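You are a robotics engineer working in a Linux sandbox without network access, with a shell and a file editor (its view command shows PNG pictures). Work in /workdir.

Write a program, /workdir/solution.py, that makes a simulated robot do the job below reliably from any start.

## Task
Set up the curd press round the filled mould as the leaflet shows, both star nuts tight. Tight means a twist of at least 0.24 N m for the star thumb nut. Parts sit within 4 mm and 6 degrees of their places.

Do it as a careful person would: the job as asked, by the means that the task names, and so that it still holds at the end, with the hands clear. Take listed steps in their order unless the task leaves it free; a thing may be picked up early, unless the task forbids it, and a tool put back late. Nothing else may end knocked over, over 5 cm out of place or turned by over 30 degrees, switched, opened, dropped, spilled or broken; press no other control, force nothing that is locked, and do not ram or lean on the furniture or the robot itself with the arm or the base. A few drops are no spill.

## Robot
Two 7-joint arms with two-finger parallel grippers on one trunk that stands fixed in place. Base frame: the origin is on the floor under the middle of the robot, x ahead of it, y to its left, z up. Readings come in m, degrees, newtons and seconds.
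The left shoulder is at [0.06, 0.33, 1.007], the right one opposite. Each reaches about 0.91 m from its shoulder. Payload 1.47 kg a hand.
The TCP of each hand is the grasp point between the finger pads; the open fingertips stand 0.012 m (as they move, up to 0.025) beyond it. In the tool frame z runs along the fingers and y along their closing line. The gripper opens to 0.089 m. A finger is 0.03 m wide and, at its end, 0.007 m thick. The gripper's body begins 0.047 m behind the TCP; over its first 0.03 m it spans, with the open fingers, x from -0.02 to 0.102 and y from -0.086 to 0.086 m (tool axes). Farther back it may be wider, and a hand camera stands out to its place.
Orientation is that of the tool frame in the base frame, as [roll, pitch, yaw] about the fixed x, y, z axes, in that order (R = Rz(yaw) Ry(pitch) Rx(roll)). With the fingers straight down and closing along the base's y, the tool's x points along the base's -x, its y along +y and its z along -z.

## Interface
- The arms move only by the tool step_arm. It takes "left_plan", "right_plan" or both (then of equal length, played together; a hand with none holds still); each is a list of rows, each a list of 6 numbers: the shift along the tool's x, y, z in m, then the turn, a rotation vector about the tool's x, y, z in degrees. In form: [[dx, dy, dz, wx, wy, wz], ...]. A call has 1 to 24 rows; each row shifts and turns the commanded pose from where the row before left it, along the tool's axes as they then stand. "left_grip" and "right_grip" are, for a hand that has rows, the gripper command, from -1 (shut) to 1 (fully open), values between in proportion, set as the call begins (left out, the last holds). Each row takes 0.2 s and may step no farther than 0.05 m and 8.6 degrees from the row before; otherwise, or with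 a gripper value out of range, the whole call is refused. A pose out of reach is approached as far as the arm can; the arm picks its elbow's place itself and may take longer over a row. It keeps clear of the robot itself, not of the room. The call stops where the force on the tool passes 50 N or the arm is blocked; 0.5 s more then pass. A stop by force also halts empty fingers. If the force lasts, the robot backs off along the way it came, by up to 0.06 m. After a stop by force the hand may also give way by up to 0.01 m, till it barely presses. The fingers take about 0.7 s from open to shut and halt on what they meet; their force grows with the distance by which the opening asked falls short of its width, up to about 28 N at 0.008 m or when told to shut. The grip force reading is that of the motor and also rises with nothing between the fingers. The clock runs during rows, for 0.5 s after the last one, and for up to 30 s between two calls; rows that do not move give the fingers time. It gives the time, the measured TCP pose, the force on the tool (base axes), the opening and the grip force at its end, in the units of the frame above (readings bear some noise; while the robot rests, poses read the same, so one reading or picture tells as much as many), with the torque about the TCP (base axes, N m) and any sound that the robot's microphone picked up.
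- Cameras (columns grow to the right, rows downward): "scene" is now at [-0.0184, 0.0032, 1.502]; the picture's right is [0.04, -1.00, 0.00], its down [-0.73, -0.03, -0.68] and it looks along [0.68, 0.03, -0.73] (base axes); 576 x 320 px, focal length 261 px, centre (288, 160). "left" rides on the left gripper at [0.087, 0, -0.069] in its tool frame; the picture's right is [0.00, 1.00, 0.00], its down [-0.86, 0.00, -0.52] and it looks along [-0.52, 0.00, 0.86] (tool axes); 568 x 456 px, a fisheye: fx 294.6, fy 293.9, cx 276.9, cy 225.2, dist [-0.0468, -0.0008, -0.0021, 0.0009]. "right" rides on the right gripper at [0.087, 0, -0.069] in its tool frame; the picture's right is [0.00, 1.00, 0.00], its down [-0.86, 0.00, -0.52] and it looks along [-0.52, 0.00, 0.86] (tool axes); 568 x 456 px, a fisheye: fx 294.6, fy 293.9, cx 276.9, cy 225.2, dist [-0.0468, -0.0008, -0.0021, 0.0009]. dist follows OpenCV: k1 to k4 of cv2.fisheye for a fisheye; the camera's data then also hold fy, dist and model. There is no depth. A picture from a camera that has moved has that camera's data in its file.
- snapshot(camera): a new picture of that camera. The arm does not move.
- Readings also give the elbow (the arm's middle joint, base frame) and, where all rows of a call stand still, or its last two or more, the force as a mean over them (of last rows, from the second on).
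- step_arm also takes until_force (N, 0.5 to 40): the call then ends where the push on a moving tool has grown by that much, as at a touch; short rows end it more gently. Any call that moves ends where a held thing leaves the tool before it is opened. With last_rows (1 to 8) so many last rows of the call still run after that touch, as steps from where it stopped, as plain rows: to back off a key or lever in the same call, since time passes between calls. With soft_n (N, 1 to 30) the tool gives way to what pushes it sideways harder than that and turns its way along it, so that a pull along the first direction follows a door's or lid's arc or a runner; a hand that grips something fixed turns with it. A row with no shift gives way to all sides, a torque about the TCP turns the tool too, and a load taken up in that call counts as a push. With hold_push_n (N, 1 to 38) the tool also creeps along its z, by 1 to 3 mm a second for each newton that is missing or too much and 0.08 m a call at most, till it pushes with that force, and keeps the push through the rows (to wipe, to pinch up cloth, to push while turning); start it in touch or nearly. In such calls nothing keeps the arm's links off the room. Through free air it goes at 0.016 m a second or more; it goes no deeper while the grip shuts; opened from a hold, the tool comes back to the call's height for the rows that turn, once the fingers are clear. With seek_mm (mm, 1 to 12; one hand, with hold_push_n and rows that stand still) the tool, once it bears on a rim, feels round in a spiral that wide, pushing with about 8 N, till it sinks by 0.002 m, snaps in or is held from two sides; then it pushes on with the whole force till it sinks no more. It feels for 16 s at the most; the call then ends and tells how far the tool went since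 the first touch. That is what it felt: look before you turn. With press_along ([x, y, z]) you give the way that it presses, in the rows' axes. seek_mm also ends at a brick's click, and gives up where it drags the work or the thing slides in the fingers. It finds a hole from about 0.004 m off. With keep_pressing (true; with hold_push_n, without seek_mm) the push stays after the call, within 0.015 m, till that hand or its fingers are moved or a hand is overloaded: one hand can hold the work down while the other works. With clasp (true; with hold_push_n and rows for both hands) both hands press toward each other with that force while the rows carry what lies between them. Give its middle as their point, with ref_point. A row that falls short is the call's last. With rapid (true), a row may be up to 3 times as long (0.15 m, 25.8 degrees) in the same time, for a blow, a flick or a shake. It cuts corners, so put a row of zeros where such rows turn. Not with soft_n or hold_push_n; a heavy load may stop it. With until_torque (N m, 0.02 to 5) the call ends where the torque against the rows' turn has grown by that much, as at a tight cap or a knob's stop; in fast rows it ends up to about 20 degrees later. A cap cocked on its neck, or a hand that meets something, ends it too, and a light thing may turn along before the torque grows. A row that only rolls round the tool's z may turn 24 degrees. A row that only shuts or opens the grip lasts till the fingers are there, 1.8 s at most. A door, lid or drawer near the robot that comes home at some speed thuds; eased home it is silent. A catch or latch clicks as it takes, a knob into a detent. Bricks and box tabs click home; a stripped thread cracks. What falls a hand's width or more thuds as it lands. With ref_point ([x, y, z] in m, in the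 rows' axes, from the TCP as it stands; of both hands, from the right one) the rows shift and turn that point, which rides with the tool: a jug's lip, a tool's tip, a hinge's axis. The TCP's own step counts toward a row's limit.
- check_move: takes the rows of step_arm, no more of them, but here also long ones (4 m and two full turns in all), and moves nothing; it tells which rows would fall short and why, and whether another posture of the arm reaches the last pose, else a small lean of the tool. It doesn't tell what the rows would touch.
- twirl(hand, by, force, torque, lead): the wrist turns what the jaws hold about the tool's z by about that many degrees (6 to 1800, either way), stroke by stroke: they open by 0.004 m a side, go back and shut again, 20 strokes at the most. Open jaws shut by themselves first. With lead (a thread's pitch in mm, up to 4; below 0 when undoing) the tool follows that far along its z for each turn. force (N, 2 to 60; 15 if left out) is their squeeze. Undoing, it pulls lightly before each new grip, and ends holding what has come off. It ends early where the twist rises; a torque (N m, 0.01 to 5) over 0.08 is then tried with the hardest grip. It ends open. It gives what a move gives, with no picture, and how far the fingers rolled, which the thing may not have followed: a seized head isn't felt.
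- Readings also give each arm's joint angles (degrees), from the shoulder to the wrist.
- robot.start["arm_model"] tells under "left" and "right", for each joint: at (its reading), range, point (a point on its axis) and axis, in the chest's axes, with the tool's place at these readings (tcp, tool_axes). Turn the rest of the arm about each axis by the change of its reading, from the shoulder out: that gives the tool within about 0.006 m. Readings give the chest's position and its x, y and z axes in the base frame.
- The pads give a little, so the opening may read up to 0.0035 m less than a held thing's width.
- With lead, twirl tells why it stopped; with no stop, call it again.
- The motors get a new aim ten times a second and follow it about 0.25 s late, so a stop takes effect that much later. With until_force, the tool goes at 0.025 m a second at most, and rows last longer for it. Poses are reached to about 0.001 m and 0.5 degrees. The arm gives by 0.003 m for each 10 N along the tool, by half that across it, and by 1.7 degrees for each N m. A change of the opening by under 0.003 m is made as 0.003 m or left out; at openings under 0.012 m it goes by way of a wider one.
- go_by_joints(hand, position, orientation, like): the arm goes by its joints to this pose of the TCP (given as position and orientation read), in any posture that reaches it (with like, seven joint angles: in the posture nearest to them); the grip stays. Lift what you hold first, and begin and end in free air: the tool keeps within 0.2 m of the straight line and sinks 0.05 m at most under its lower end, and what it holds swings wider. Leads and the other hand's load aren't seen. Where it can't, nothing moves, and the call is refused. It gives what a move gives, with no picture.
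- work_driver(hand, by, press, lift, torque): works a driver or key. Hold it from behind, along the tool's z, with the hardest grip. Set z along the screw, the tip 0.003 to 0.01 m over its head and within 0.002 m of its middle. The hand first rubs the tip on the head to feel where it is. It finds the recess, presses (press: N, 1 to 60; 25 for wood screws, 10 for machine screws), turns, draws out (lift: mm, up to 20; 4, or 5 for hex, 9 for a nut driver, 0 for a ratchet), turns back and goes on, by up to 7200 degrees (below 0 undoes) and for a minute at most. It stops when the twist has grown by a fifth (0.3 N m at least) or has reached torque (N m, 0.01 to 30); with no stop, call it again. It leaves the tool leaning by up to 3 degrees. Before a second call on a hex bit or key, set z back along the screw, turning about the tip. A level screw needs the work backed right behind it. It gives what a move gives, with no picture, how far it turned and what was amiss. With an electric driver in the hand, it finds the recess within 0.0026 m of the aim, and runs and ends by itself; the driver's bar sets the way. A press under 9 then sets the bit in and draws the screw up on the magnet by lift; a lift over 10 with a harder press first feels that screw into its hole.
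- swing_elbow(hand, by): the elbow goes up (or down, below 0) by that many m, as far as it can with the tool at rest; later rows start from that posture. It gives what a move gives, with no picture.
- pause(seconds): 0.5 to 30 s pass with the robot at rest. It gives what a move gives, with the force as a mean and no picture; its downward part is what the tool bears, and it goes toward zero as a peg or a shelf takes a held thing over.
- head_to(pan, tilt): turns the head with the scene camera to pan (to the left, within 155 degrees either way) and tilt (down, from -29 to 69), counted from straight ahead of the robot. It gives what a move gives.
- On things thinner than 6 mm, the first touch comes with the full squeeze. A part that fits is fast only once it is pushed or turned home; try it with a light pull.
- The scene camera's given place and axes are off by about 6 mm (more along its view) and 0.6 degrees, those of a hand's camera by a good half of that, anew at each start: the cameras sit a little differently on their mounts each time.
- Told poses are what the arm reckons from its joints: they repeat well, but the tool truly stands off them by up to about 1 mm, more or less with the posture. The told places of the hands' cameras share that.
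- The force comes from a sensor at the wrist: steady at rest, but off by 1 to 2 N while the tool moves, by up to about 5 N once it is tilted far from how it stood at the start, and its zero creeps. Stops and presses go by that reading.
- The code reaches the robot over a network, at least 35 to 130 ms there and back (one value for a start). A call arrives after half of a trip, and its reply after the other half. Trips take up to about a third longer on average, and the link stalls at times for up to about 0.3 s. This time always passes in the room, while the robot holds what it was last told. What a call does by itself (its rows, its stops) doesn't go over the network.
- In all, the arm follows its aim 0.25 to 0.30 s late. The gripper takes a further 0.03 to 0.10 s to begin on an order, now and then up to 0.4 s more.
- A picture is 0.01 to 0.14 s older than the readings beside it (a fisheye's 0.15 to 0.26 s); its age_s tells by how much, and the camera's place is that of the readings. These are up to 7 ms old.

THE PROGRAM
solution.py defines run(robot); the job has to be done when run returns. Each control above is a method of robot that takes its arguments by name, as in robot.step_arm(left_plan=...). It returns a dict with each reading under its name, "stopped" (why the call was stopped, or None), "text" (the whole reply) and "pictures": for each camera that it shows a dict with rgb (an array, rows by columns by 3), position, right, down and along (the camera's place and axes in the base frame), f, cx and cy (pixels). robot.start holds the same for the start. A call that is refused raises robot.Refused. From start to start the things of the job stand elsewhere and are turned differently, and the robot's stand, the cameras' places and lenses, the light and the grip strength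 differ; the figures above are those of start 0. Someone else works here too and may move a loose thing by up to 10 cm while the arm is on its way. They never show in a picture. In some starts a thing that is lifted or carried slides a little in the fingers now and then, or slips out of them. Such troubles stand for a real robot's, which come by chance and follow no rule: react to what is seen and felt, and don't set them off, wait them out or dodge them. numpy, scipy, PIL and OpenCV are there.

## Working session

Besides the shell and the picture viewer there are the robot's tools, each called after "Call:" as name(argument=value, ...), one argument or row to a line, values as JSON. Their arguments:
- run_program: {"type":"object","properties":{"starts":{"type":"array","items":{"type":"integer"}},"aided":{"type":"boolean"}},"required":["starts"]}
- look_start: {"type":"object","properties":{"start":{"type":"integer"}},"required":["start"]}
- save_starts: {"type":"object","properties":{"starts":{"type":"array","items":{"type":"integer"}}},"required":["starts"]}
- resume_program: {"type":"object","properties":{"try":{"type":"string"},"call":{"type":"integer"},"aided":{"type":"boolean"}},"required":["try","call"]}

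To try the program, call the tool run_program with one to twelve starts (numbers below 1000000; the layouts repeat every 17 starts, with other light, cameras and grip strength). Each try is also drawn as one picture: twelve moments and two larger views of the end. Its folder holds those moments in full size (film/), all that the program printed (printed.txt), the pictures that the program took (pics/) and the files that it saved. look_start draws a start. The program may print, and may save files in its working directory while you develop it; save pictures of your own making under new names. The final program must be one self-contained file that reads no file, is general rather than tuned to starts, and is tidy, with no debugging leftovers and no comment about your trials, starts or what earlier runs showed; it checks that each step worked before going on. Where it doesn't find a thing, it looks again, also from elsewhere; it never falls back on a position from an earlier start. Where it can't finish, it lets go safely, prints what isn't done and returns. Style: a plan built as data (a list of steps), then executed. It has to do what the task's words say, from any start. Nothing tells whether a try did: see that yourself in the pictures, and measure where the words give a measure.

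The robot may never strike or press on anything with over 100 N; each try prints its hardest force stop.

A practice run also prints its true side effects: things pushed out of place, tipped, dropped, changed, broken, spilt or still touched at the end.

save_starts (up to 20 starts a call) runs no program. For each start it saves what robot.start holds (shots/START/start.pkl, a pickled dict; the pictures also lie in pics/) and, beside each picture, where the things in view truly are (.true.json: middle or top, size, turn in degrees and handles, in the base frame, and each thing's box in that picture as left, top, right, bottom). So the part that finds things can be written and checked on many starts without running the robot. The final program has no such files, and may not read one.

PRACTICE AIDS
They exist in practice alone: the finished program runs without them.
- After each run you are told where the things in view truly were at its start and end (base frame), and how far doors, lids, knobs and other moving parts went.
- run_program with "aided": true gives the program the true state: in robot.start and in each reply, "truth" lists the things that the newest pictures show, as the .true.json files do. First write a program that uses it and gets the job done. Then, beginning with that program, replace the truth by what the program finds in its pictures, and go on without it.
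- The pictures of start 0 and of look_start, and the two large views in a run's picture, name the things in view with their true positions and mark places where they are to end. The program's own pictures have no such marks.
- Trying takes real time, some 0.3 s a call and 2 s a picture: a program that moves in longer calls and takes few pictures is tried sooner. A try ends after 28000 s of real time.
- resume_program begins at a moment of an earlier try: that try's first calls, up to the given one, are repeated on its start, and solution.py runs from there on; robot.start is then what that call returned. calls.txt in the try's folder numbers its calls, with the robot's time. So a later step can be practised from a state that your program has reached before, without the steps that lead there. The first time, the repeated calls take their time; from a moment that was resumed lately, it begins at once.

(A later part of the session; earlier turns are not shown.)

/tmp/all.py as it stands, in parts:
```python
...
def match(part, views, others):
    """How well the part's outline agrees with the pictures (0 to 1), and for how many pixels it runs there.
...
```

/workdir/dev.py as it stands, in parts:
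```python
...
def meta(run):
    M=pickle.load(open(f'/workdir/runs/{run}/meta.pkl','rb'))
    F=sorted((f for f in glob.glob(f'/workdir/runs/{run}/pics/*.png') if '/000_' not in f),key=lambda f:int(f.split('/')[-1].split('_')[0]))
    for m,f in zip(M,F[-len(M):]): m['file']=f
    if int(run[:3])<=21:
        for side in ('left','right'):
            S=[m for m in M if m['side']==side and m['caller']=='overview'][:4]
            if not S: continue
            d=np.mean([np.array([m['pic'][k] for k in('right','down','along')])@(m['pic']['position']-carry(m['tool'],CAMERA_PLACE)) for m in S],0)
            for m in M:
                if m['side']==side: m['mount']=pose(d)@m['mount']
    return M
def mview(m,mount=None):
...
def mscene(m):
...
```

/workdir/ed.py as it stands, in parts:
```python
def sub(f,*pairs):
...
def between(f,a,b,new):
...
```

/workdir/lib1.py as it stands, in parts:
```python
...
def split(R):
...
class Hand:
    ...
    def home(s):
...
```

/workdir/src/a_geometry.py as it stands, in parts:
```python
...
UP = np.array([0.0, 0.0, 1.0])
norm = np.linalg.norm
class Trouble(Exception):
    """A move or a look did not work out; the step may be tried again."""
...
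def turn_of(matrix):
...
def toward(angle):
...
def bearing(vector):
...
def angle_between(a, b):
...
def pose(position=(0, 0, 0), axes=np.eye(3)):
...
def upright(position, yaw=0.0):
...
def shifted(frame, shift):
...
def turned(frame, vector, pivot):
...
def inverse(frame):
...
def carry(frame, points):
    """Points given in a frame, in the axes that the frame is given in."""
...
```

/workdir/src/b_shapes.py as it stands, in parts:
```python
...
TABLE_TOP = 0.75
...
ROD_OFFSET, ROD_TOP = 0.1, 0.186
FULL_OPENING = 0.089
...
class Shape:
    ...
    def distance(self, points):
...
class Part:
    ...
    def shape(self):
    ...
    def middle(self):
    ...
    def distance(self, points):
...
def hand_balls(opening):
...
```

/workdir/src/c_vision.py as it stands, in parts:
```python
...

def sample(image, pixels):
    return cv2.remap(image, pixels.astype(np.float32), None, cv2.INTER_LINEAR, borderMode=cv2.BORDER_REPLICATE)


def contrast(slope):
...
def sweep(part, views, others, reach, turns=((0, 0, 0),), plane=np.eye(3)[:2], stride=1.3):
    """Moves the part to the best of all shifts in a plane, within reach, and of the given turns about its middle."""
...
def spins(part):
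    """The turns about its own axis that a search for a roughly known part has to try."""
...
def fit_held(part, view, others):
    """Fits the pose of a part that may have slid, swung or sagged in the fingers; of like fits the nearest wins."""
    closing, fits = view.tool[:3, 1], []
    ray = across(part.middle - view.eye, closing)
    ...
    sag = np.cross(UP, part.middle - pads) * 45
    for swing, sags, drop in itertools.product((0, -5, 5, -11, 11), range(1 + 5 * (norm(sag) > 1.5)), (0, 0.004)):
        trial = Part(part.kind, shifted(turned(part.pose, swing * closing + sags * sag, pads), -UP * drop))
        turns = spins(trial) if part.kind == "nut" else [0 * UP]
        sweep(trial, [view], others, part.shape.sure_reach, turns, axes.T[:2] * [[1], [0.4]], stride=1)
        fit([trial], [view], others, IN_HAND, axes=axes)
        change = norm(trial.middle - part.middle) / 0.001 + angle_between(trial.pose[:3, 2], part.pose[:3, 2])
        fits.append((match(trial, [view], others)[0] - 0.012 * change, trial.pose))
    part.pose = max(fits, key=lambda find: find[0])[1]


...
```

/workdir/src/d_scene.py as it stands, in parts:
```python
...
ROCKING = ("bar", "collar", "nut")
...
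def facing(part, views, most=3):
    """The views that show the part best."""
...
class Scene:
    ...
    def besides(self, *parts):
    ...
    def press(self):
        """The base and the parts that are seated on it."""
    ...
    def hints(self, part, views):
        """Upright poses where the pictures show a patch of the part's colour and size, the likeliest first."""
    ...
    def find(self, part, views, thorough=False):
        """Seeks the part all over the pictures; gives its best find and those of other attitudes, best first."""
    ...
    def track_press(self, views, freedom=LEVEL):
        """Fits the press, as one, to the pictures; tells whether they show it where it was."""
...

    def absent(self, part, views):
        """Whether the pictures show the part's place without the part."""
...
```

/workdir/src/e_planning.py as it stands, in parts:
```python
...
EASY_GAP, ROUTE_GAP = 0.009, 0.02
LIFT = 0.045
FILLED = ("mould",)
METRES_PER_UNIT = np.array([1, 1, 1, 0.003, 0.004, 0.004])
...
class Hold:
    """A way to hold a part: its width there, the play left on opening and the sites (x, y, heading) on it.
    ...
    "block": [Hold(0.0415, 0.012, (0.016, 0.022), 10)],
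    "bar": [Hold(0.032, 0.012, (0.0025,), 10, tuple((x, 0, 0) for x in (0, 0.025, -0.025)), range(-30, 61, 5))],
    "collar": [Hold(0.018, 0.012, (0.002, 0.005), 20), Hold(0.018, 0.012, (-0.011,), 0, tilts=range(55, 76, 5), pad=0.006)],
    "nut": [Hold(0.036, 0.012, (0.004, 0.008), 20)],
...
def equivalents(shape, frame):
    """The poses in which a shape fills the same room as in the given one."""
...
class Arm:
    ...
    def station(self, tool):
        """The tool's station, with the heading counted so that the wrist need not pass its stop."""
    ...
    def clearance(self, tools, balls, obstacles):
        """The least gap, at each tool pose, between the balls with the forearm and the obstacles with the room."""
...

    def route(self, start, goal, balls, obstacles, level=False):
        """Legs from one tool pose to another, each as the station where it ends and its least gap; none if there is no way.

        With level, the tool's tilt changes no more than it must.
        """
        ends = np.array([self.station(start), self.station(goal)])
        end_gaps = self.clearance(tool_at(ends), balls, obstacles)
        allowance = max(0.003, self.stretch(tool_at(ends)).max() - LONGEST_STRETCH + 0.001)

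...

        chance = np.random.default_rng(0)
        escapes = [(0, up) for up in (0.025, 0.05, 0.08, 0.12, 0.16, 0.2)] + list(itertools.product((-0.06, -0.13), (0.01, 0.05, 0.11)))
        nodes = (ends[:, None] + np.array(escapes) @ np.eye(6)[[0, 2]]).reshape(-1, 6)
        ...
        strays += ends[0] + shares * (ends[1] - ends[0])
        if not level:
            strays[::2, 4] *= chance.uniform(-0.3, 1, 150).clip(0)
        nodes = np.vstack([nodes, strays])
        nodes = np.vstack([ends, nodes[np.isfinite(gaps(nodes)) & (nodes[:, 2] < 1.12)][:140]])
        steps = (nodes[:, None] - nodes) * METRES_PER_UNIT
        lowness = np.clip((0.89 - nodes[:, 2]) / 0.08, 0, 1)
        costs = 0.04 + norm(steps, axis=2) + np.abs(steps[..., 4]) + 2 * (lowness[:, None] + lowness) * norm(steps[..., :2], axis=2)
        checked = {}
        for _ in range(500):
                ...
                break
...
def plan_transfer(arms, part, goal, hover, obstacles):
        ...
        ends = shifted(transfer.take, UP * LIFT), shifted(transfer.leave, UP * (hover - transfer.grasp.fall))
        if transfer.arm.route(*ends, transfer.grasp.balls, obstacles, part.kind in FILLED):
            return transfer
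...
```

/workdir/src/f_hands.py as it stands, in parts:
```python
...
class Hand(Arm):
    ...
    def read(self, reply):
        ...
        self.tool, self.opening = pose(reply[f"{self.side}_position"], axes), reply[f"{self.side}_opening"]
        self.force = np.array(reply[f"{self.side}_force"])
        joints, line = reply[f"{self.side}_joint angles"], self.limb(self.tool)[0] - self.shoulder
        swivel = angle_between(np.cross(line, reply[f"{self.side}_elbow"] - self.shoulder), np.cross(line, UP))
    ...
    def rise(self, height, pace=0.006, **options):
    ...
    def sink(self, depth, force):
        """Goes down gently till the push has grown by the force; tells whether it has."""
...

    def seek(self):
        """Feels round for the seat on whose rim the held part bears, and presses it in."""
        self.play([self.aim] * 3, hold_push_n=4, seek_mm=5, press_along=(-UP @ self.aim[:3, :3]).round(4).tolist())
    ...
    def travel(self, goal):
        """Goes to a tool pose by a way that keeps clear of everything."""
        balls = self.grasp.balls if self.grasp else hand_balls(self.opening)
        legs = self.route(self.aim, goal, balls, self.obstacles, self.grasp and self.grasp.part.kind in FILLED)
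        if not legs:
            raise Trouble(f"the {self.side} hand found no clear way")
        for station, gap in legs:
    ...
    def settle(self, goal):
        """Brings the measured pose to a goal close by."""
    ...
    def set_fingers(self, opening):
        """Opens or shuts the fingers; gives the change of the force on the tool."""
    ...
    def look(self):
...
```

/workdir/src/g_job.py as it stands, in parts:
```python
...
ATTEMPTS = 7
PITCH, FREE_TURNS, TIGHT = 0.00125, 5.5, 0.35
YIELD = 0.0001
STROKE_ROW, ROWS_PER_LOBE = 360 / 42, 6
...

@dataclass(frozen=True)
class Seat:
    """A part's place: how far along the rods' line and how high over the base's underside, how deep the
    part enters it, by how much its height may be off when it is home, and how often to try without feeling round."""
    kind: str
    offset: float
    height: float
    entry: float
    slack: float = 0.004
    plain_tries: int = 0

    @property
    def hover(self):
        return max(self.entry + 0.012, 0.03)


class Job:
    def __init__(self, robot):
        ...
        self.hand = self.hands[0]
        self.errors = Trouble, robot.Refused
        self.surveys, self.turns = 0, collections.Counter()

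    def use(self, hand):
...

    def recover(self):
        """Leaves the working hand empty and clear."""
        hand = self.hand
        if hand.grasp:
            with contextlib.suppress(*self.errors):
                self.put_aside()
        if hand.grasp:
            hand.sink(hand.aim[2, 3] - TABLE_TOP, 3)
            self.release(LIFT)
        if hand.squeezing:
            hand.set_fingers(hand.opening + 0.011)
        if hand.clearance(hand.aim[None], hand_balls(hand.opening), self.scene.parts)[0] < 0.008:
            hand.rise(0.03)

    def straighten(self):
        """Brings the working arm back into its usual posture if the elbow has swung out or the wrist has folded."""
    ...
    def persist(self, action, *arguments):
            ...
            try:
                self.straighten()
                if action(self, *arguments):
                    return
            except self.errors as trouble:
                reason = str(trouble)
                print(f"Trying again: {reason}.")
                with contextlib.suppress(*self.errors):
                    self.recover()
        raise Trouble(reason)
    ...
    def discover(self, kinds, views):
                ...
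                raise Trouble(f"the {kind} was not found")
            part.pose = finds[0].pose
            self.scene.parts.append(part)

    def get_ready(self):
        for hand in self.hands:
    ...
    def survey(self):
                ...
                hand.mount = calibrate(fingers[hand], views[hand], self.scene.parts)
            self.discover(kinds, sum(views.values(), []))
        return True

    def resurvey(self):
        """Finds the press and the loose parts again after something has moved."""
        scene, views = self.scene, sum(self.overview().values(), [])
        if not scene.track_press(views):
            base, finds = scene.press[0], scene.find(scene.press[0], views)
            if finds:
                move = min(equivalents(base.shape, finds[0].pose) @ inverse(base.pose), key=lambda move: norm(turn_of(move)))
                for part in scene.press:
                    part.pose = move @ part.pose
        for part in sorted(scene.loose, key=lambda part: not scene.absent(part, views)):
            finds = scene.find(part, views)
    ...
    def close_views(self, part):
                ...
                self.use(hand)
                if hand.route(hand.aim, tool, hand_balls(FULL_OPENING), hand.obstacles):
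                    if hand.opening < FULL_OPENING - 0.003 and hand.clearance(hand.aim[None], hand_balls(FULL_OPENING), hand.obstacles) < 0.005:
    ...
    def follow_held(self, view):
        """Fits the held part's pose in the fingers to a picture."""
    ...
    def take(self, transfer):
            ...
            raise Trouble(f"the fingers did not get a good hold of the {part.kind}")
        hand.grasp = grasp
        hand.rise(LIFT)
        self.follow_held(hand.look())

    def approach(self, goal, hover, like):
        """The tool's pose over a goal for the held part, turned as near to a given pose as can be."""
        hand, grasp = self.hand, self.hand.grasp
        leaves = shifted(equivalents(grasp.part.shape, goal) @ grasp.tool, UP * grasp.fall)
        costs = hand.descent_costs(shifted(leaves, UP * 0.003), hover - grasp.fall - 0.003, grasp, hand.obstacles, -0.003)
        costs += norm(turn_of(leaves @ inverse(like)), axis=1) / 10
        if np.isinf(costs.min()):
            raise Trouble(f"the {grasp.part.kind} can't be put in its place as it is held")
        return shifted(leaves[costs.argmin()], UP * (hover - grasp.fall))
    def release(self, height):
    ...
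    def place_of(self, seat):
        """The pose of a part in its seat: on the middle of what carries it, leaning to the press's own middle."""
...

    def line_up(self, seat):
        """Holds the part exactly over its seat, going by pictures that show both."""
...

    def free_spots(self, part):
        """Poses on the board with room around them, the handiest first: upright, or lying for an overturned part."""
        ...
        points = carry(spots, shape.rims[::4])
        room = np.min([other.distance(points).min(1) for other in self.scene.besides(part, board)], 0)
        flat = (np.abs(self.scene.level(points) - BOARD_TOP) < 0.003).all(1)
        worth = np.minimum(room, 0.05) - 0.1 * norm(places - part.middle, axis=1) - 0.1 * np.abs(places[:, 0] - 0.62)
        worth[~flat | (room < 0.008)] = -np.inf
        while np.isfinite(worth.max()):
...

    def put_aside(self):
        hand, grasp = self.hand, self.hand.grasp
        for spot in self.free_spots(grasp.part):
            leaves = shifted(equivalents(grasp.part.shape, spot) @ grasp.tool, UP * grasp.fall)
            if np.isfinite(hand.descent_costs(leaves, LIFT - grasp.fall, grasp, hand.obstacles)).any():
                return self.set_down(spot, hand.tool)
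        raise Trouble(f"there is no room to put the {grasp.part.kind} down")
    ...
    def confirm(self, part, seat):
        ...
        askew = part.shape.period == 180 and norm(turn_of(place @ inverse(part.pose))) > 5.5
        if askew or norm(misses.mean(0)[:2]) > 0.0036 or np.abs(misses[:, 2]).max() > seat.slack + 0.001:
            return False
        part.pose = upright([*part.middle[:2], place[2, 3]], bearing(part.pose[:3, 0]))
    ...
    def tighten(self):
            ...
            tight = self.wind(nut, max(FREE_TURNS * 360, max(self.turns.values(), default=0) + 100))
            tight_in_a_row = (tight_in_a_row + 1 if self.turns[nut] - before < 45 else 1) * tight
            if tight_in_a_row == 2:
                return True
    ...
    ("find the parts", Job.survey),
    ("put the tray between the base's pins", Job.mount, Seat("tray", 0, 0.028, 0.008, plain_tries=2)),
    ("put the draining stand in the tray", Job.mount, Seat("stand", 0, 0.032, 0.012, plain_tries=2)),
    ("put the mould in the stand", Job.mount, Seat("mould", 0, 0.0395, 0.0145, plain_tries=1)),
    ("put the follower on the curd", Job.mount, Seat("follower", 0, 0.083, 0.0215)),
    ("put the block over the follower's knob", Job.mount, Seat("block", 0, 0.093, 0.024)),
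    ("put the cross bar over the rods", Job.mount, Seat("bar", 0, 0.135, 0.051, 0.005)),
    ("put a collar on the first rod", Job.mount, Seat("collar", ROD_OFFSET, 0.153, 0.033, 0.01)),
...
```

```bash
cd /workdir; cat ed.py q2.py; mkdir -p bak; cp -r src bak/src_022; cat > e1.py <<'E'
from ed import *
sub('src/c_vision.py',
'''def sample(image, pixels):
    return cv2''','''def sample(image, pixels):
    if not pixels.size:
        return np.zeros(pixels.shape[:-1] + image.shape[2:], image.dtype)
    return cv2''',
'''    for swing, sags, drop in itertools.product((0, -5, 5, -11, 11), range(1 + 5 * (norm(sag) > 1.5)), (0, 0.004)):
        trial = Part(part.kind, shifted(turned(part.pose, swing * closing + sags * sag, pads), -UP * drop))
        turns = spins(trial) if part.kind == "nut" else [0 * UP]
        sweep(trial, [view], others, part.shape.sure_reach, turns, axes.T[:2] * [[1], [0.4]], stride=1)
''','''    starts = itertools.product((0, -5, 5, -11, 11), range(1 + 5 * (norm(sag) > 1.5)), (0, 0.004), [part.shape.sure_reach])
    for swing, sags, drop, reach in [(0, 0, 0, 0), (0, 0, 0.004, 0), *starts]:
        trial = Part(part.kind, shifted(turned(part.pose, swing * closing + sags * sag, pads), -UP * drop))
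        turns = spins(trial) if part.kind == "nut" else [0 * UP]
        sweep(trial, [view], others, reach, turns, axes.T[:2] * [[1], [0.4]], stride=1)
''')
E
python3 e1.py; OMP_NUM_THREADS=1 python3 h.py 022_start4 022_start12 -v bar;  OMP_NUM_THREADS=1 python3 h.py 022
```

```text
def sub(f,*pairs):
    p='/workdir/src/'+f;s=open(p).read()
    for a,b in zip(pairs[::2],pairs[1::2]):
        assert s.count(a)==1,(f,s.count(a),a)
        s=s.replace(a,b)
    open(p,'w').write(s)
def between(f,a,b,new):
    p='/workdir/src/'+f;s=open(p).read();i=s.index(a);j=s.index(b,i);open(p,'w').write(s[:i]+new+s[j:])
from dev import *
import os
def scene_of(s):
    return [Part(k,p) for k,p in pickle.load(open(f'/workdir/cal/scene{s}.pkl','rb'))]
class R: Refused=KeyError
def job_of(s):
    R.start=pickle.load(open(f'shots/{s}/start.pkl','rb'));j=Job(R);j.scene.parts+=scene_of(s);return j
if __name__=='__main__':
  for s in map(int,sys.argv[1:]):
    j=job_of(s);sc=j.scene;out=[];t0=time.time()
    for _,f,*a in PLAN:
        if not a: continue
        seat=a[0];k=seat.kind;goal=j.place_of(seat);p=min((p for p in sc.loose if p.kind==k),key=lambda p:p.tilt)
        nv=lambda:max(len(list(itertools.islice(h.viewpoints(p),5))) for h in j.hands)
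        n0=nv();best=plan_transfer(j.hands,p,goal,seat.hover,sc.besides(p))
        a=best and best.arm
        p.pose=goal;p.seated=True;sc.parts.remove(p);sc.parts.append(p);n1=nv()
        out.append((f'{k[:3]} {a.side[0]} t{station_of(best.take)[4]:.0f}/{station_of(best.leave)[4]:.0f}' if best else k.upper()+' NONE')+(f' v{n0}{n1}' if n0+n1<10 else ''))
    for n in sc.named('nut'):
        h,st=j.plan_stroke(n);out.append(f'{h.side[0]} {len(st)-1} t{station_of(st[0])[4]:.0f}')
    print(s,'|'.join(out),round(time.time()-t0),len(list(j.free_spots(p))),flush=True)
022_start4 319 take bar prior [ 0.4  0.1 -0. ] t0 fit [-3.8 -0.1  1.4] t0/0 m0.90
022_start4 324 line bar prior [-3.8 -0.1  1.2] t0 fit [-6.1  0.   1.7] t0/0 m0.84
022_start4 327 line bar prior [-6.6 -0.5  1.8] t0 fit [-4.7 -0.5  1.2] t0/0 m0.86
022_start4 338 line bar prior [-4.6 -0.4 -4.1] t8 fit [-0.4 -0.8  1.5] t3/2 m0.89
022_start12 300 take bar prior [-0.2 -2.5 -2.9] t0 fit [ 1.1 -2.7  0.4] t0/0 m0.95
022_start12 304 line bar prior [ 0.9 -1.3  0.9] t0 fit [ 0.8 -1.3  0.9] t0/1 m0.88
bar 6 mean [-2.2 -0.9  1.2 -0.2] sd [2.8 0.9 0.4 0.5] max [6.1 2.7 1.7 1. ]
tray 21 mean [ 0.2 -0.1  2.1  0.8] sd [0.7 1.  1.  0.7] max [2.1 2.5 3.6 1.8]
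stand 19 mean [0.3 0.2 0.8 0.3] sd [1.  1.3 1.6 0.7] max [3.1 4.3 6.1 1.6]
mould 18 mean [ 0.1  0.2  0.5 -0.1] sd [1.4 1.5 1.1 0.5] max [5.  4.8 3.5 0.9]
follower 18 mean [ 0.2 -0.4  1.7 -0.1] sd [1.9 1.  1.2 1. ] max [7.2 2.6 4.8 1.8]
block 19 mean [ 0.4 -0.6  1.2 -0.8] sd [0.8 1.4 1.7 1.2] max [3.2 4.3 5.7 3.9]
bar 21 mean [-0.2 -0.2  0.5 -0.3] sd [2.  0.9 1.1 0.7] max [6.1 2.7 3.2 1.7]
collar 33 mean [-0.1 -0.4 -0.5  0.3] sd [0.9 1.  0.8 2.3] max [2.1 3.2 1.8 6.7]
nut 30 mean [ 0.9 -0.2  1.4 -0. ] sd [0.8 1.  1.5 0.9] max [2.4 2.8 5.  1.8]Traceback (most recent call last):
  File "/workdir/e1.py", line 2, in <module>
    sub('src/c_vision.py',
    ~~~^^^^^^^^^^^^^^^^^^^
    '''def sample(image, pixels):
    ^^^^^^^^^^^^^^^^^^^^^^^^^^^^^
    ...<12 lines>...
            sweep(trial, [view], others, reach, turns, axes.T[:2] * [[1], [0.4]], stride=1)
            ^^^^^^^^^^^^^^^^^^^^^^^^^^^^^^^^^^^^^^^^^^^^^^^^^^^^^^^^^^^^^^^^^^^^^^^^^^^^^^^
    ''')
    ^^^^
  File "/workdir/ed.py", line 2, in sub
    p='/workdir/src/'+f;s=open(p).read()
                          ~~~~^^^
FileNotFoundError: [Errno 2] No such file or directory: '/workdir/src/src/c_vision.py'
```

```bash
cd /workdir; sed -i "s#'src/c_vision.py'#'c_vision.py'#" e1.py; python3 e1.py; OMP_NUM_THREADS=1 python3 h.py 022 -v > v/h.txt; tail -8 v/h.txt; python3 - <<'E'
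import re
for l in open('/workdir/v/h.txt'):
    m=re.search(r'fit \[(.*?)\]',l)
    if m:
        e=[float(x) for x in m.group(1).split()]
        if max(abs(e[0]),abs(e[1]))>2.4 or abs(e[2])>3.2: print(l,end='')
E
```

```text
tray 21 mean [ 0.2 -0.2  1.7  0.7] sd [0.7 1.  1.  0.7] max [2.1 2.5 2.8 1.9]
stand 19 mean [0.3 0.2 0.8 0.3] sd [0.9 1.2 1.6 0.7] max [3.1 4.3 6.1 1.6]
mould 18 mean [ 0.1  0.2  0.5 -0.1] sd [1.4 1.5 1.1 0.5] max [5.1 4.8 3.4 0.9]
follower 18 mean [ 0.7 -0.3  1.6 -0. ] sd [0.6 0.9 0.9 1. ] max [2.1 2.6 2.8 1.8]
block 19 mean [ 0.1 -0.6  1.2 -0.6] sd [0.5 1.4 1.7 1. ] max [1.1 4.3 5.7 2.8]
bar 21 mean [ 0.1 -0.2  0.4 -0.3] sd [1.3 0.9 1.1 0.7] max [4.2 2.7 3.2 1.7]
collar 33 mean [ 0.  -0.3 -0.6  0.4] sd [0.8 0.9 0.8 2.1] max [2.1 3.2 1.8 6.7]
nut 30 mean [ 0.9 -0.2  1.5 -0.1] sd [0.8 1.  1.6 0.9] max [2.4 2.8 5.  1.8]
022_start0 551 line nut prior [ 0.3 -0.5  0.3] t0 fit [0.5 0.4 4.1] t1/0 m0.64
022_start12 59 take tray prior [-0.6 -1.5 -0. ] t0 fit [-1.2 -2.5  2.6] t0/1 m0.86
022_start12 66 line tray prior [-1.1 -2.3  3. ] t0 fit [-0.7 -2.5  2.8] t1/1 m0.75
022_start12 206 take follower prior [-0.3 -2.2 -1.5] t0 fit [ 0.5 -2.6  1.8] t1/0 m0.80
022_start12 253 take block prior [-1.5 -2.6 -0. ] t0 fit [ 0.3 -3.3  2.1] t1/0 m0.59
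022_start12 300 take bar prior [-0.2 -2.5 -2.9] t0 fit [ 1.1 -2.7  0.4] t0/0 m0.95
022_start12 406 line collar prior [ 0.2 -2.4  0.4] t0 fit [ 1.1 -3.2  1. ] t5/6 m0.68
022_start12 409 line collar prior [ 1.3 -2.6  1.1] t0 fit [ 1.1 -2.6  1. ] t0/2 m0.65
022_start16 539 line nut prior [-0.2 -0.5 -0.1] t0 fit [0.5 0.4 3.3] t1/1 m0.69
022_start2 501 take nut prior [ 0.9  0.2 -0.3] t0 fit [1.2 0.5 3.4] t0/0 m0.76
022_start2 552 take nut prior [ 1.4 -0.3  1.5] t179 fit [0.5 0.1 5. ] t179/180 m0.79
022_start4 324 line bar prior [-1.3 -0.2  0.5] t1 fit [-2.9 -0.1  1. ] t0/0 m0.86
022_start4 327 line bar prior [-3.4 -0.6  1. ] t0 fit [-4.2 -0.6  1.2] t0/0 m0.86
022_start7 502 take nut prior [-0.3 -1.7 -0.2] t45 fit [-0.2 -2.8  0.9] t45/43 m0.47
022_start9 165 line stand prior [ 0.1 -0.2 -0.4] t0 fit [-3.1  4.3  6.1] t0/1 m0.15
022_start9 213 line mould prior [ 0.4 -0.7 -0.2] t0 fit [-5.1  4.8  3.4] t0/0 m0.10
022_start9 317 line block prior [-0.5  0.5  2.3] t6 fit [ 0.2 -4.3  5.7] t5/3 m0.05
022_start9 556 take nut prior [ 0.5  0.5 -0.1] t0 fit [0.8 0.1 3.7] t0/0 m0.15
```

```bash
cd /workdir; cat > e1.py <<'E'
from ed import *
sub('c_vision.py',
'''        turns = spins(trial) if part.kind == "nut" else [0 * UP]
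''','''        start, turns = trial.middle, spins(trial) if part.kind == "nut" else [0 * UP]
''',
'''        change = norm(trial.middle - part.middle) / 0.001 + angle_between(trial.pose[:3, 2], part.pose[:3, 2])
''','''        change = (norm(trial.middle - start) + drop / 3) / 0.0005 + 1.2 * angle_between(trial.pose[:3, 2], part.pose[:3, 2])
''')
E
python3 e1.py; sed -i 's/for m,f in zip(M,F\[-len(M):\])/for m,f in zip(M,F[:len(M)] if run=="022_start9" else F[-len(M):])/' dev.py
cat > ho.py <<'E'
import re
for l in open('/workdir/v/h.txt'):
    m=re.search(r'fit \[(.*?)\]',l)
    if m:
        e=[float(x) for x in m.group(1).split()];p=[float(x) for x in re.search(r'prior \[(.*?)\]',l).group(1).split()]
        if max(abs(e[0]),abs(e[1]))>2.6 or abs(e[2])>3.2 or max(map(abs,p))>3: print(l,end='')
    else: print(l,end='')
E
(OMP_NUM_THREADS=1 python3 h.py 021 -v > v/h21.txt &) ; OMP_NUM_THREADS=1 python3 h.py 022 -v > v/h.txt; python3 ho.py; sleep 45; cp v/h21.txt v/h.txt; python3 ho.py
```

```text
022_start0 114 take stand prior [ 3.9 -0.8  0.7] t0 fit [-0.2  0.1  2.6] t1/1 m0.75
022_start0 126 line stand prior [ 0.4 -0.1  3.2] t0 fit [ 0.5 -0.1  3.1] t0/2 m0.77
022_start0 291 line follower prior [-0.   0.7  3.1] t0 fit [-0.1  0.8  2.8] t0/1 m0.72
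022_start0 344 line block prior [0.5 1.2 3.1] t1 fit [0.4 1.3 2.9] t1/1 m0.62
022_start0 547 take nut prior [ 1.2  0.  -0.5] t0 fit [1.1 0.  3.4] t1/0 m0.77
022_start0 551 line nut prior [0.3 0.1 3.9] t0 fit [0.5 0.6 3.7] t0/0 m0.64
022_start12 253 take block prior [-1.5 -2.6 -0. ] t0 fit [-1.2 -2.7  0.1] t0/0 m0.54
022_start12 300 take bar prior [-0.2 -2.5 -2.9] t0 fit [ 1.  -2.7  0.5] t0/0 m0.95
022_start12 406 line collar prior [ 0.2 -2.4 -0.7] t0 fit [ 0.3 -2.7 -0.7] t1/6 m0.61
022_start16 539 line nut prior [-0.2 -0.5 -0.1] t0 fit [0.5 0.4 3.3] t1/1 m0.69
022_start2 141 line stand prior [-0.  -0.1 -3.4] t0 fit [-0.   0.   0.1] t1/1 m0.81
022_start2 501 take nut prior [ 0.9  0.2 -0.3] t0 fit [1.2 0.5 3.4] t0/0 m0.76
022_start2 552 take nut prior [ 1.4 -0.3  1.5] t179 fit [0.5 0.1 5. ] t179/180 m0.79
022_start4 324 line bar prior [-1.3 -0.2  0.5] t1 fit [-2.9 -0.1  1. ] t0/0 m0.86
022_start4 327 line bar prior [-3.4 -0.6  1. ] t0 fit [-3.3 -0.6  1. ] t1/0 m0.85
022_start4 338 line bar prior [-3.3 -0.5 -4.1] t8 fit [-0.5 -0.8  1.6] t3/2 m0.89
tray 21 mean [ 0.2 -0.1  1.9  0.5] sd [0.5 1.  0.8 0.9] max [1.2 2.3 2.8 1.9]
stand 19 mean [ 0.4 -0.1  0.5  0.3] sd [0.5 0.8 1.1 0.6] max [1.2 1.7 3.1 1.6]
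mould 18 mean [ 0.4 -0.1  0.3 -0.1] sd [0.6 1.  0.8 0.5] max [1.2 2.3 2.4 0.9]
follower 18 mean [ 0.6 -0.3  1.4 -0. ] sd [0.6 0.9 1.  1. ] max [2.1 2.6 2.8 1.8]
block 19 mean [-0.1 -0.4  0.6 -0.3] sd [0.6 1.  1.3 1. ] max [1.2 2.7 2.9 2.6]
bar 21 mean [ 0.1 -0.3  0.3 -0.3] sd [1.2 0.8 0.9 0.6] max [3.3 2.7 3.  1. ]
collar 33 mean [ 0.  -0.3 -0.7  0.2] sd [0.7 0.8 0.6 2.2] max [1.7 2.7 1.7 6.6]
nut 30 mean [ 0.6 -0.2  0.9 -0.2] sd [0.6 1.  1.5 0.9] max [2.4 2.4 5.  2. ]
021_start11 68 line tray prior [ -1.2   3.  -14.5] t2 fit [0.7 1.5 0.4] t12/11 m0.66
021_start11 151 take tray prior [ 0.5  1.8 -0.2] t0 fit [0.6 1.4 3.7] t1/1 m0.73
021_start11 157 line tray prior [0.2 2.3 3.8] t3 fit [0.3 1.4 4.4] t3/1 m0.78
021_start12 236 take follower prior [-1.3 -2.7 -0.3] t0 fit [ 0.6 -2.9  2.4] t1/0 m0.78
021_start2 66 line tray prior [ 1.1  1.  -4.8] t1 fit [2.  0.5 1.7] t3/4 m0.83
021_start2 462 take collar prior [ 1.1 -0.6 -4.9] t14 fit [ 0.6 -0.5 -4.7] t14/0 m0.56
021_start2 466 line collar prior [ 1.8 -1.  -3.8] t1 fit [ 1.8 -1.4 -3.8] t0/15 m0.59
021_start3 112 take stand prior [2.8 4.6 0.7] t12 fit [0.8 1.4 2.4] t12/13 m0.70
021_start3 149 take stand prior [ 3.8 -1.4 -0.7] t0 fit [ 0.6 -0.4  0.1] t1/0 m0.85
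021_start3 203 take stand prior [-1.4 -0.6 -4.5] t2 fit [ 0.2  0.  -1.4] t5/5 m0.86
021_start3 424 line bar prior [-1.3 -1.8 -3.2] t0 fit [-1.1 -1.8  0.8] t1/2 m0.84
021_start3 710 take collar prior [-1.1  0.9 -3.9] t14 fit [ 1.   2.1 -4.7] t15/1 m0.55
021_start4 116 line stand prior [-0.1 -0.8 -3.3] t0 fit [-0.2 -0.3  0.4] t2/1 m0.80
021_start4 369 take collar prior [-2.4  4.1 -3.8] t31 fit [-2.1  3.5 -3.7] t31/0 m0.29
021_start4 374 line collar prior [-4.5 -1.9 -0.4] t0 fit [-3.  -1.4 -1.2] t1/32 m0.45
021_start4 379 line collar prior [-3.  -1.2 -2.6] t12 fit [-2.2 -1.  -3.8] t1/19 m0.65
021_start4 386 line collar prior [-1.5 -0.2 -4.6] t11 fit [-1.  -0.2 -4.6] t10/7 m0.64
021_start4 542 take nut prior [-0.1 -0.3  0.1] t0 fit [ 0.1 -0.8  3.7] t0/1 m0.75
021_start4 547 line nut prior [0.4 0.6 3.4] t0 fit [0.6 0.6 3.1] t0/1 m0.60
021_start4 552 line nut prior [0.9 0.3 3.5] t0 fit [0.9 0.3 3.3] t0/1 m0.62
021_start9 145 line stand prior [-7.  -0.2 -2.3] t0 fit [-0.2  0.  -1.5] t9/8 m0.81
tray 25 mean [ 0.2 -0.   1.2 -0.1] sd [0.7 1.  1.6 0.8] max [2.  2.  4.4 1.5]
stand 22 mean [ 0.5 -0.2 -0.2 -0.2] sd [0.6 1.  0.9 0.5] max [1.8 2.1 2.4 1.1]
mould 16 mean [ 0.4 -0.2  0.1 -0.2] sd [0.4 0.7 0.6 0.3] max [1.5 1.5 1.3 0.6]
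follower 16 mean [ 0.1 -0.5  0.5  0. ] sd [0.5 0.8 0.9 1.1] max [1.3 2.9 2.6 1.8]
block 18 mean [-0.3 -0.3 -0.  49.3] sd [ 0.6  0.9  1.2 80. ] max [  1.    2.3   2.6 178.6]
bar 15 mean [ 0.1 -0.7  0.4 -0.2] sd [1.  0.7 0.6 0.5] max [2.6 1.9 1.6 1.1]
collar 16 mean [-0.2 -0.5 -1.8  0.8] sd [ 1.4  1.5  2.1 13.6] max [ 3.   3.5  4.7 31.4]
nut 6 mean [ 0.4 -0.   1.6  0.4] sd [0.4 0.5 1.8 2.1] max [1.  0.8 3.7 4. ]
```

```bash
cd /workdir; cat > e1.py <<'E'
from ed import *
# --- grasps that keep a hole of the bar in view; low carrying
sub('e_planning.py',
'''    "bar": [Hold(0.032, 0.012, (0.0025,), 10, tuple((x, 0, 0) for x in (0, 0.025, -0.025)), range(-30, 61, 5))],
''','''    # With these tilts the camera sees the bar's far hole.
    "bar": [Hold(0.032, 0.012, (0.0025,), 15, ((x, 0, 0),), range(least, 61, 5)) for x, least in ((0, 10), (0.025, -15), (-0.025, 25))],
''',
'''    def route(self, start, goal, balls, obstacles, level=False):
        """Legs from one tool pose to another, each as the station where it ends and its least gap; none if there is no way.

        With level, the tool's tilt changes no more than it must.
        """
        ends = np.array([self.station(start), self.station(goal)])
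''','''    def route(self, start, goal, obstacles, grasp=None, opening=FULL_OPENING, seed=0):
        """Legs from one tool pose to another, each as the station where it ends and its least gap; none if there is no way.

        An empty hand travels high. A part is carried low and well inside the table's edge, and level if it is filled.
        """
        ends, balls = np.array([self.station(start), self.station(goal)]), grasp.balls if grasp else hand_balls(opening)
''',
'''        chance = np.random.default_rng(0)
''','''        chance = np.random.default_rng(seed)
''',
'''        if not level:
            strays[::2, 4] *= chance.uniform(-0.3, 1, 150).clip(0)
''','''        if not grasp or grasp.part.kind not in FILLED:
            strays[::2, 4] *= chance.uniform(-0.3, 1, 150).clip(0)
        if grasp:
            strays[::3, 2] = ends[:, 2].min() + chance.uniform(0, 0.02, 100)
''',
'''        lowness = np.clip((0.89 - nodes[:, 2]) / 0.08, 0, 1)
        costs = 0.04 + norm(steps, axis=2) + np.abs(steps[..., 4]) + 2 * (lowness[:, None] + lowness) * norm(steps[..., :2], axis=2)
''','''        if grasp:
            risk = (np.maximum(nodes[:, 2] - ends[:, 2].min(), 0) + np.maximum(SAFE_X - nodes[:, 0], 0)) / 0.04
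        else:
            risk = 2 * np.clip((0.89 - nodes[:, 2]) / 0.08, 0, 1)
        costs = 0.04 + norm(steps, axis=2) + np.abs(steps[..., 4]) + (risk[:, None] + risk) * norm(steps[..., :2], axis=2)
''',
'''LIFT = 0.045
''','''LIFT, SAFE_X = 0.045, 0.6
''',
'''route(*ends, transfer.grasp.balls, obstacles, part.kind in FILLED)''','''route(*ends, obstacles, transfer.grasp)''')

sub('f_hands.py',
'''        self.force = np.array(reply[f"{self.side}_force"])
''','''        self.force, self.torque = np.array(reply[f"{self.side}_force"]), np.array(reply[f"{self.side}_wrist_torque"])
''',
'''    def seek(self):
''','''    def pull(self, height):
        """Goes up with a held part unless it is caught; tells whether it came free."""
        top = self.aim[2, 3] + height
        return any(not self.rise(top - self.aim[2, 3], until_force=4) for _ in range(2))

    def seek(self):
''',
'''        balls = self.grasp.balls if self.grasp else hand_balls(self.opening)
        legs = self.route(self.aim, goal, balls, self.obstacles, self.grasp and self.grasp.part.kind in FILLED)
        if not legs:
''','''        routes = (self.route(self.aim, goal, self.obstacles, self.grasp, self.opening, seed) for seed in range(4))
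        legs = next(filter(None, routes), None)
        if not legs:
''')

sub('d_scene.py',
'''    def absent(self''','''    def move_press(self, frame):
        """Gives the base that pose, by the least turn, and takes along the parts on it."""
        base = self.press[0]
        move = min(equivalents(base.shape, frame) @ inverse(base.pose), key=lambda move: norm(turn_of(move)))
        for part in self.press:
            part.pose = move @ part.pose

    def find_press(self, views):
        """Seeks the press all over the pictures; tells whether it is found."""
        base, former = self.press[0], [(part, part.pose) for part in self.press]
        for start in [base.pose, *itertools.islice(self.hints(base, views), 4)]:
            self.move_press(start)
            trial, shown = Part(base.kind, base.pose), facing(base, views)
            if shown:
                sweep(trial, shown, self.press[1:], 0.02, np.outer(np.arange(-9, 10, 1.5), UP))
                self.move_press(trial.pose)
                if self.track_press(shown):
                    return True
            for part, frame in former:
                part.pose = frame
        return False

    def absent(self''')

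between('g_job.py','@dataclass(frozen=True)\nclass Seat','    @property\n    def hover','''@dataclass(frozen=True)
class Seat:
    """A part's place: how far along the rods' line and how high over the base's underside, how deep the
    part enters it, and by how much its height may be off when it is home.

    The way in is sought first by light probes, each at another spot, and then by seeks, which feel round under pressure.
    """
    kind: str
    offset: float
    height: float
    entry: float
    slack: float = 0.004
    probes: int = 0
    seeks: int = 3

''')
between('g_job.py','    def recover(self):','    def straighten','''    def recover(self):
        """Leaves the working hand empty and clear."""
        hand = self.hand
        if hand.grasp:
            with contextlib.suppress(*self.errors):
                self.put_aside()
        if hand.grasp:
            hand.sink(hand.aim[2, 3] - TABLE_TOP, 3)
            self.release(LIFT)
        if hand.squeezing:
            hand.set_fingers(hand.opening + 0.011)
        if hand.clearance(hand.aim[None], hand_balls(hand.opening), self.scene.parts)[0] < 0.008:
            hand.rise(0.03, until_force=6)

''')
sub('g_job.py',
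'''        self.errors = Trouble, robot.Refused
        self.surveys, self.turns = 0, collections.Counter()
''','''        self.errors = Trouble, robot.Refused, ValueError
        self.surveys, self.turns, self.in_doubt = 0, collections.Counter(), False
''',
'''                self.straighten()
                if action(self, *arguments):
                    return
            except self.errors as trouble:
                reason = str(trouble)
''','''                self.straighten()
                if self.in_doubt and action is not Job.survey:
                    self.resurvey()
                if action(self, *arguments):
                    return
            except self.errors as trouble:
                reason, self.in_doubt = str(trouble), bool(self.scene.parts)
''',
'''            self.discover(kinds, sum(views.values(), []))
        return True
''','''            self.discover(kinds, sum(views.values(), []))
        self.in_doubt = False
        return True
''',
'''        if not scene.track_press(views):
            base, finds = scene.press[0], scene.find(scene.press[0], views)
            if finds:
                move = min(equivalents(base.shape, finds[0].pose) @ inverse(base.pose), key=lambda move: norm(turn_of(move)))
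                for part in scene.press:
                    part.pose = move @ part.pose
''','''        if not scene.find_press(views):
            raise Trouble("the press was not found again")
''',
'''                part.pose = finds[0].pose

    def close_views''','''                part.pose = finds[0].pose
        self.in_doubt = False

    def close_views''',
'''hand.route(hand.aim, tool, hand_balls(FULL_OPENING), hand.obstacles)''','''hand.route(hand.aim, tool, hand.obstacles)''',
'''        hand.grasp = grasp
        hand.rise(LIFT)
        self.follow_held(hand.look())
''','''        hand.grasp = grasp
        self.withdraw(LIFT)
        self.follow_held(hand.look())

    def withdraw(self, height):
        """Lifts the held part; if it is caught, it is left where it is."""
        kind = self.hand.grasp.part.kind
        if not self.hand.pull(height):
            self.hand.sink(0.003, 3)
            self.release(LIFT)
            raise Trouble(f"the {kind} is caught")
''',
'''        if not scene.track_press(views):
            self.resurvey()
            raise Trouble("the press is no longer where it was")
''','''        if not scene.track_press(views):
            raise Trouble("the press is no longer where it was")
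''',
'''        if askew or norm(misses.mean(0)[:2]) > 0.0036 or np.abs(misses[:, 2]).max() > seat.slack + 0.001:
''','''        heights = misses[:, 2].mean() if seat.kind in ROCKING else misses[:, 2]
        if askew or norm(misses.mean(0)[:2]) > 0.0036 or np.abs(heights).max() > seat.slack + 0.001:
''',
'''    def put_aside(self):
        hand, grasp = self.hand, self.hand.grasp
''','''    def put_aside(self):
        hand, grasp, base = self.hand, self.hand.grasp, self.scene.press[0]
        rims = carry(grasp.part.pose, grasp.part.shape.rims)
        if base.distance(rims).min() < 0.003:
            self.withdraw(base.pose[2, 3] + ROD_TOP + 0.012 - rims[:, 2].min())
''',
'''        room = np.min([other.distance(points).min(1) for other in self.scene.besides(part, board)], 0)
''','''        room = np.min([other.distance(points).min(1) for other in self.scene.besides(part, board)], 0)
        if self.in_doubt:
            room = np.minimum(room, self.scene.press[0].distance(points).min(1) / 3)
''',
'''            tight_in_a_row = (tight_in_a_row + 1 if self.turns[nut] - before < 45 else 1) * tight
''','''            tight &= nut.pose[2, 3] - self.scene.press[0].pose[2, 3] < CLAMPED_HEIGHT + 0.003
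            tight_in_a_row = (tight_in_a_row + 1 if self.turns[nut] - before < 45 else 1) * tight
''',
'''PITCH, FREE_TURNS, TIGHT = 0.00125, 5.5, 0.35
''','''PITCH, FREE_TURNS, TIGHT, CLAMPED_HEIGHT = 0.00125, 5.5, 0.35, 0.167
FIRST_DEPTH = 0.005
''',
'plain_tries=2)),\n    ("put the draining','probes=2, seeks=2)),\n    ("put the draining',
'0.012, plain_tries=2','0.012, probes=2, seeks=2','plain_tries=1','probes=2, seeks=2',
'0.135, 0.051, 0.005)','0.135, 0.051, 0.005, probes=11, seeks=0)')
between('g_job.py','    def line_up(self','    def free_spots','''    def line_up(self, seat, probe):
        """Holds the part over its seat, going by pictures that show both; later probes lie on a spiral round it."""
        hand = self.hand
        aside = upright(0.0011 * np.sqrt(probe) * toward(137.5 * probe), 0.4 * np.sin(2 * probe))
        for _ in range(3):
            view = hand.look()
            self.follow_held(view)
            if not self.scene.track_press([view], (0.004, 0.004, 0.0005, 0, 0, 2)):
                raise Trouble("the press is no longer where it was")
            place = self.place_of(seat) @ aside
            miss = norm((hand.grasp.part.middle - place[:3, 3])[:2])
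            hand.settle(self.approach(place, seat.hover, hand.tool))
            if miss < 0.002:
                break

    def insert(self, seat, like):
        hand, grasp = self.hand, self.hand.grasp
        hand.travel(self.approach(self.place_of(seat), seat.hover, like))

        def excess():
            return grasp.part.middle[2] - grasp.part.shape.height / 2 - grasp.fall - self.place_of(seat)[2, 3]

        def enters():
            free = hand.torque
            return not hand.sink(excess() + grasp.fall - seat.entry + FIRST_DEPTH, 3) and norm(hand.torque - free) < 0.12

        for attempt in range(seat.probes + seat.seeks):
            probing = attempt < seat.probes
            self.line_up(seat, attempt * probing)
            if not probing or enters():
                for _ in range(2):
                    if excess() > seat.slack:
                        hand.sink(excess() + 0.003 * (not grasp.fall), 3)
                if excess() > seat.slack and (not probing or excess() < seat.entry - 2 * FIRST_DEPTH):
                    hand.seek()
            if excess() < seat.slack:
                return self.release(seat.hover)
            self.withdraw(seat.hover - grasp.fall - excess())
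        raise Trouble(f"the {seat.kind} would not go home")

''')
E
python3 e1.py; cat > q.py <<'E'
from dev import *
M=meta('022_start4');S=[m for m in M if 423<m['n']<=450];print(len(S))
sc=mscene(S[0]);V=[mview(m) for m in S];t0=time.time()
print(sc.find_press(V),sc.press[0].middle,bearing(sc.press[0].pose[:3,0]),time.time()-t0,[ (t['centre'],t['yaw']) for t in S[3]['truth'] if t['name']=='press base'])
for run in ['022_start9','022_start0','022_start16','022_start2']:
    M=meta(run);idx=[i for i,m in enumerate(M) if m['caller']=='overview']
    for k in range(8,len(idx),8):
        S=[M[i] for i in idx[k:k+8]];V=[mview(m) for m in S]
        for sh,yaw in (((0,0,0),0),((.05,.07,0),25),((-.02,-.02,0),8)):
            sc=mscene(S[0]);b=sc.press[0];p0=b.pose;sc.move_press(shifted(turned(p0,UP*yaw,b.middle),sh))
            print(run,len(sc.press),sc.find_press(V),((b.pose-p0)[:3,3]*1e3).round(1),turn_of(b.pose@inverse(p0)).round(1),round(match(b,facing(b,V),sc.parts)[0],2))
E
OMP_NUM_THREADS=1 python3 q.py & (OMP_NUM_THREADS=1 python3 q2.py 0 1 2 3 4 5 6 7 8 9 10 11 12 13 14 15 16 > v/q2.txt; wait); wait; cat v/q2.txt
```

```text
8
False [0.6883 0.0545 0.8527] 178.47930388791445 4.515034198760986 [([0.67, -0.089, 0.854], 74.0)]
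022_start9 9 True [0.5 0.3 0. ] [ 0.   0.  -0.4] 0.53
022_start9 9 False [50. 70.  0.] [ 0.  0. 25.] 0.07
022_start9 9 True [ -5.2 -11.8  -0. ] [ 0.   0.  -0.7] 0.29
0 tra r t20/20|sta l t20/20|mou l t20/20|fol r t20/20|blo r t20/20|bar l t45/45|col r t40/40|col r t20/20|nut r t40/40|nut r t20/20|l 12 t20|r 12 t20 20 26
1 tra r t20/20|sta l t30/30|mou l t30/30|fol r t10/10|blo r t20/20|bar r t15/15|col r t10/10|col r t30/30|nut r t20/20|nut r t30/30|r 24 t0|r 6 t30 15 26
2 tra r t20/20|sta l t22/20|mou l t10/10|fol r t10/10|blo r t10/10|bar r t15/15|col l t40/40|col l t70/70|nut r t40/40|nut r t35/40|r 6 t30|l 24 t0 13 23
3 tra l t10/10|sta l t20/20|mou l t20/20|fol r t20/20|blo r t20/20|BAR NONE|col l t30/30|col r t10/10|nut r t40/40|nut r t20/20|l 6 t30|r 24 t0 25 25
4 tra l t0/0|sta l t0/0|mou l t10/10|fol r t20/20|blo r t20/20|BAR NONE|col l t30/30|col l t20/20|nut r t40/40|nut r t10/10|l 6 t30|l 24 t0 17 30
5 tra r t20/20|sta l t20/20|mou l t20/20|fol r t20/20|blo r t20/20|bar r t15/15|col r t40/40|col l t20/20|nut r t40/40|nut r t20/20|r 6 t40|l 24 t0 25 28
6 tra l t0/0|sta l t0/0|mou l t10/10|fol r t10/10|blo r t20/20|bar r t15/15|col r t40/40|col r t10/10|nut r t40/40|nut r t6/10|l 6 t30|l 24 t0 15 24
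7 tra r t20/20|sta l t10/10|mou l t20/20|fol r t10/10|blo r t10/10|bar r t15/15|col r t30/30|col r t-0/50|nut r t30/30|nut r t-27/20|l 12 t30|r 24 t0 17 31
8 tra r t20/20|sta r t0/0|mou l t20/20|fol r t10/10|blo r t10/10|bar r t15/15|col r t10/10|col r t30/30|nut r t10/10|nut r t30/30|r 24 t0|r 6 t30 12 28
9 tra l t10/10|sta l t10/10|mou l t20/20|fol r t10/10|blo r t10/10|bar r t15/15|col r t10/10|col r t30/30|nut r t20/20|nut r t30/30|l 24 t0|r 12 t30 14 25
10 tra l t10/10|sta r t20/20|mou l t20/20|fol r t20/20|blo r t20/20|bar l t45/45|col l t20/20|col r t20/20|nut r t40/40|nut r t20/20|l 12 t20|r 12 t20 18 27
11 tra r t10/10|STAND NONE|mou l t10/10|fol r t10/10|blo r t18/10|bar r t15/15|col l t20/20|col r t20/20|nut r t20/20|nut r t44/50|l 24 t0|r 24 t0 76 23
12 tra r t20/20|STAND NONE|mou l t10/10|fol r t10/10|blo r t10/10|bar r t15/15|col r t50/50|col r t-5/50|nut r t10/10|nut r t10/10|l 24 t0|r 24 t0 84 23
13 tra l t10/10|sta l t0/0|mou l t10/10|fol r t10/10|blo r t10/10|bar r t15/15|col r t20/20|col r t20/20|nut r t10/10|nut r t20/20|l 24 t0|r 12 t30 19 27
14 tra l t0/0|sta l t0/0|mou l t10/10|fol r t10/10|blo r t10/10|bar r t15/15|col r t30/30|col l t20/20|nut r t30/30|nut r t10/10|l 12 t30|l 24 t0 19 27
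15 tra l t0/0|sta l t10/10|mou l t20/20|fol r t20/20|blo r t10/10|bar l t40/40|col r t30/30|col r t20/20|nut r t30/30|nut r t10/10|l 24 t0|r 18 t10 43 26
16 tra r t0/0|sta l t30/30|mou r t30/30|fol r t10/10|blo r t20/20|BAR NONE|col r t30/30|col r t10/10|nut r t30/30|nut r t20/20|l 12 t30|r 18 t20 18 26
```

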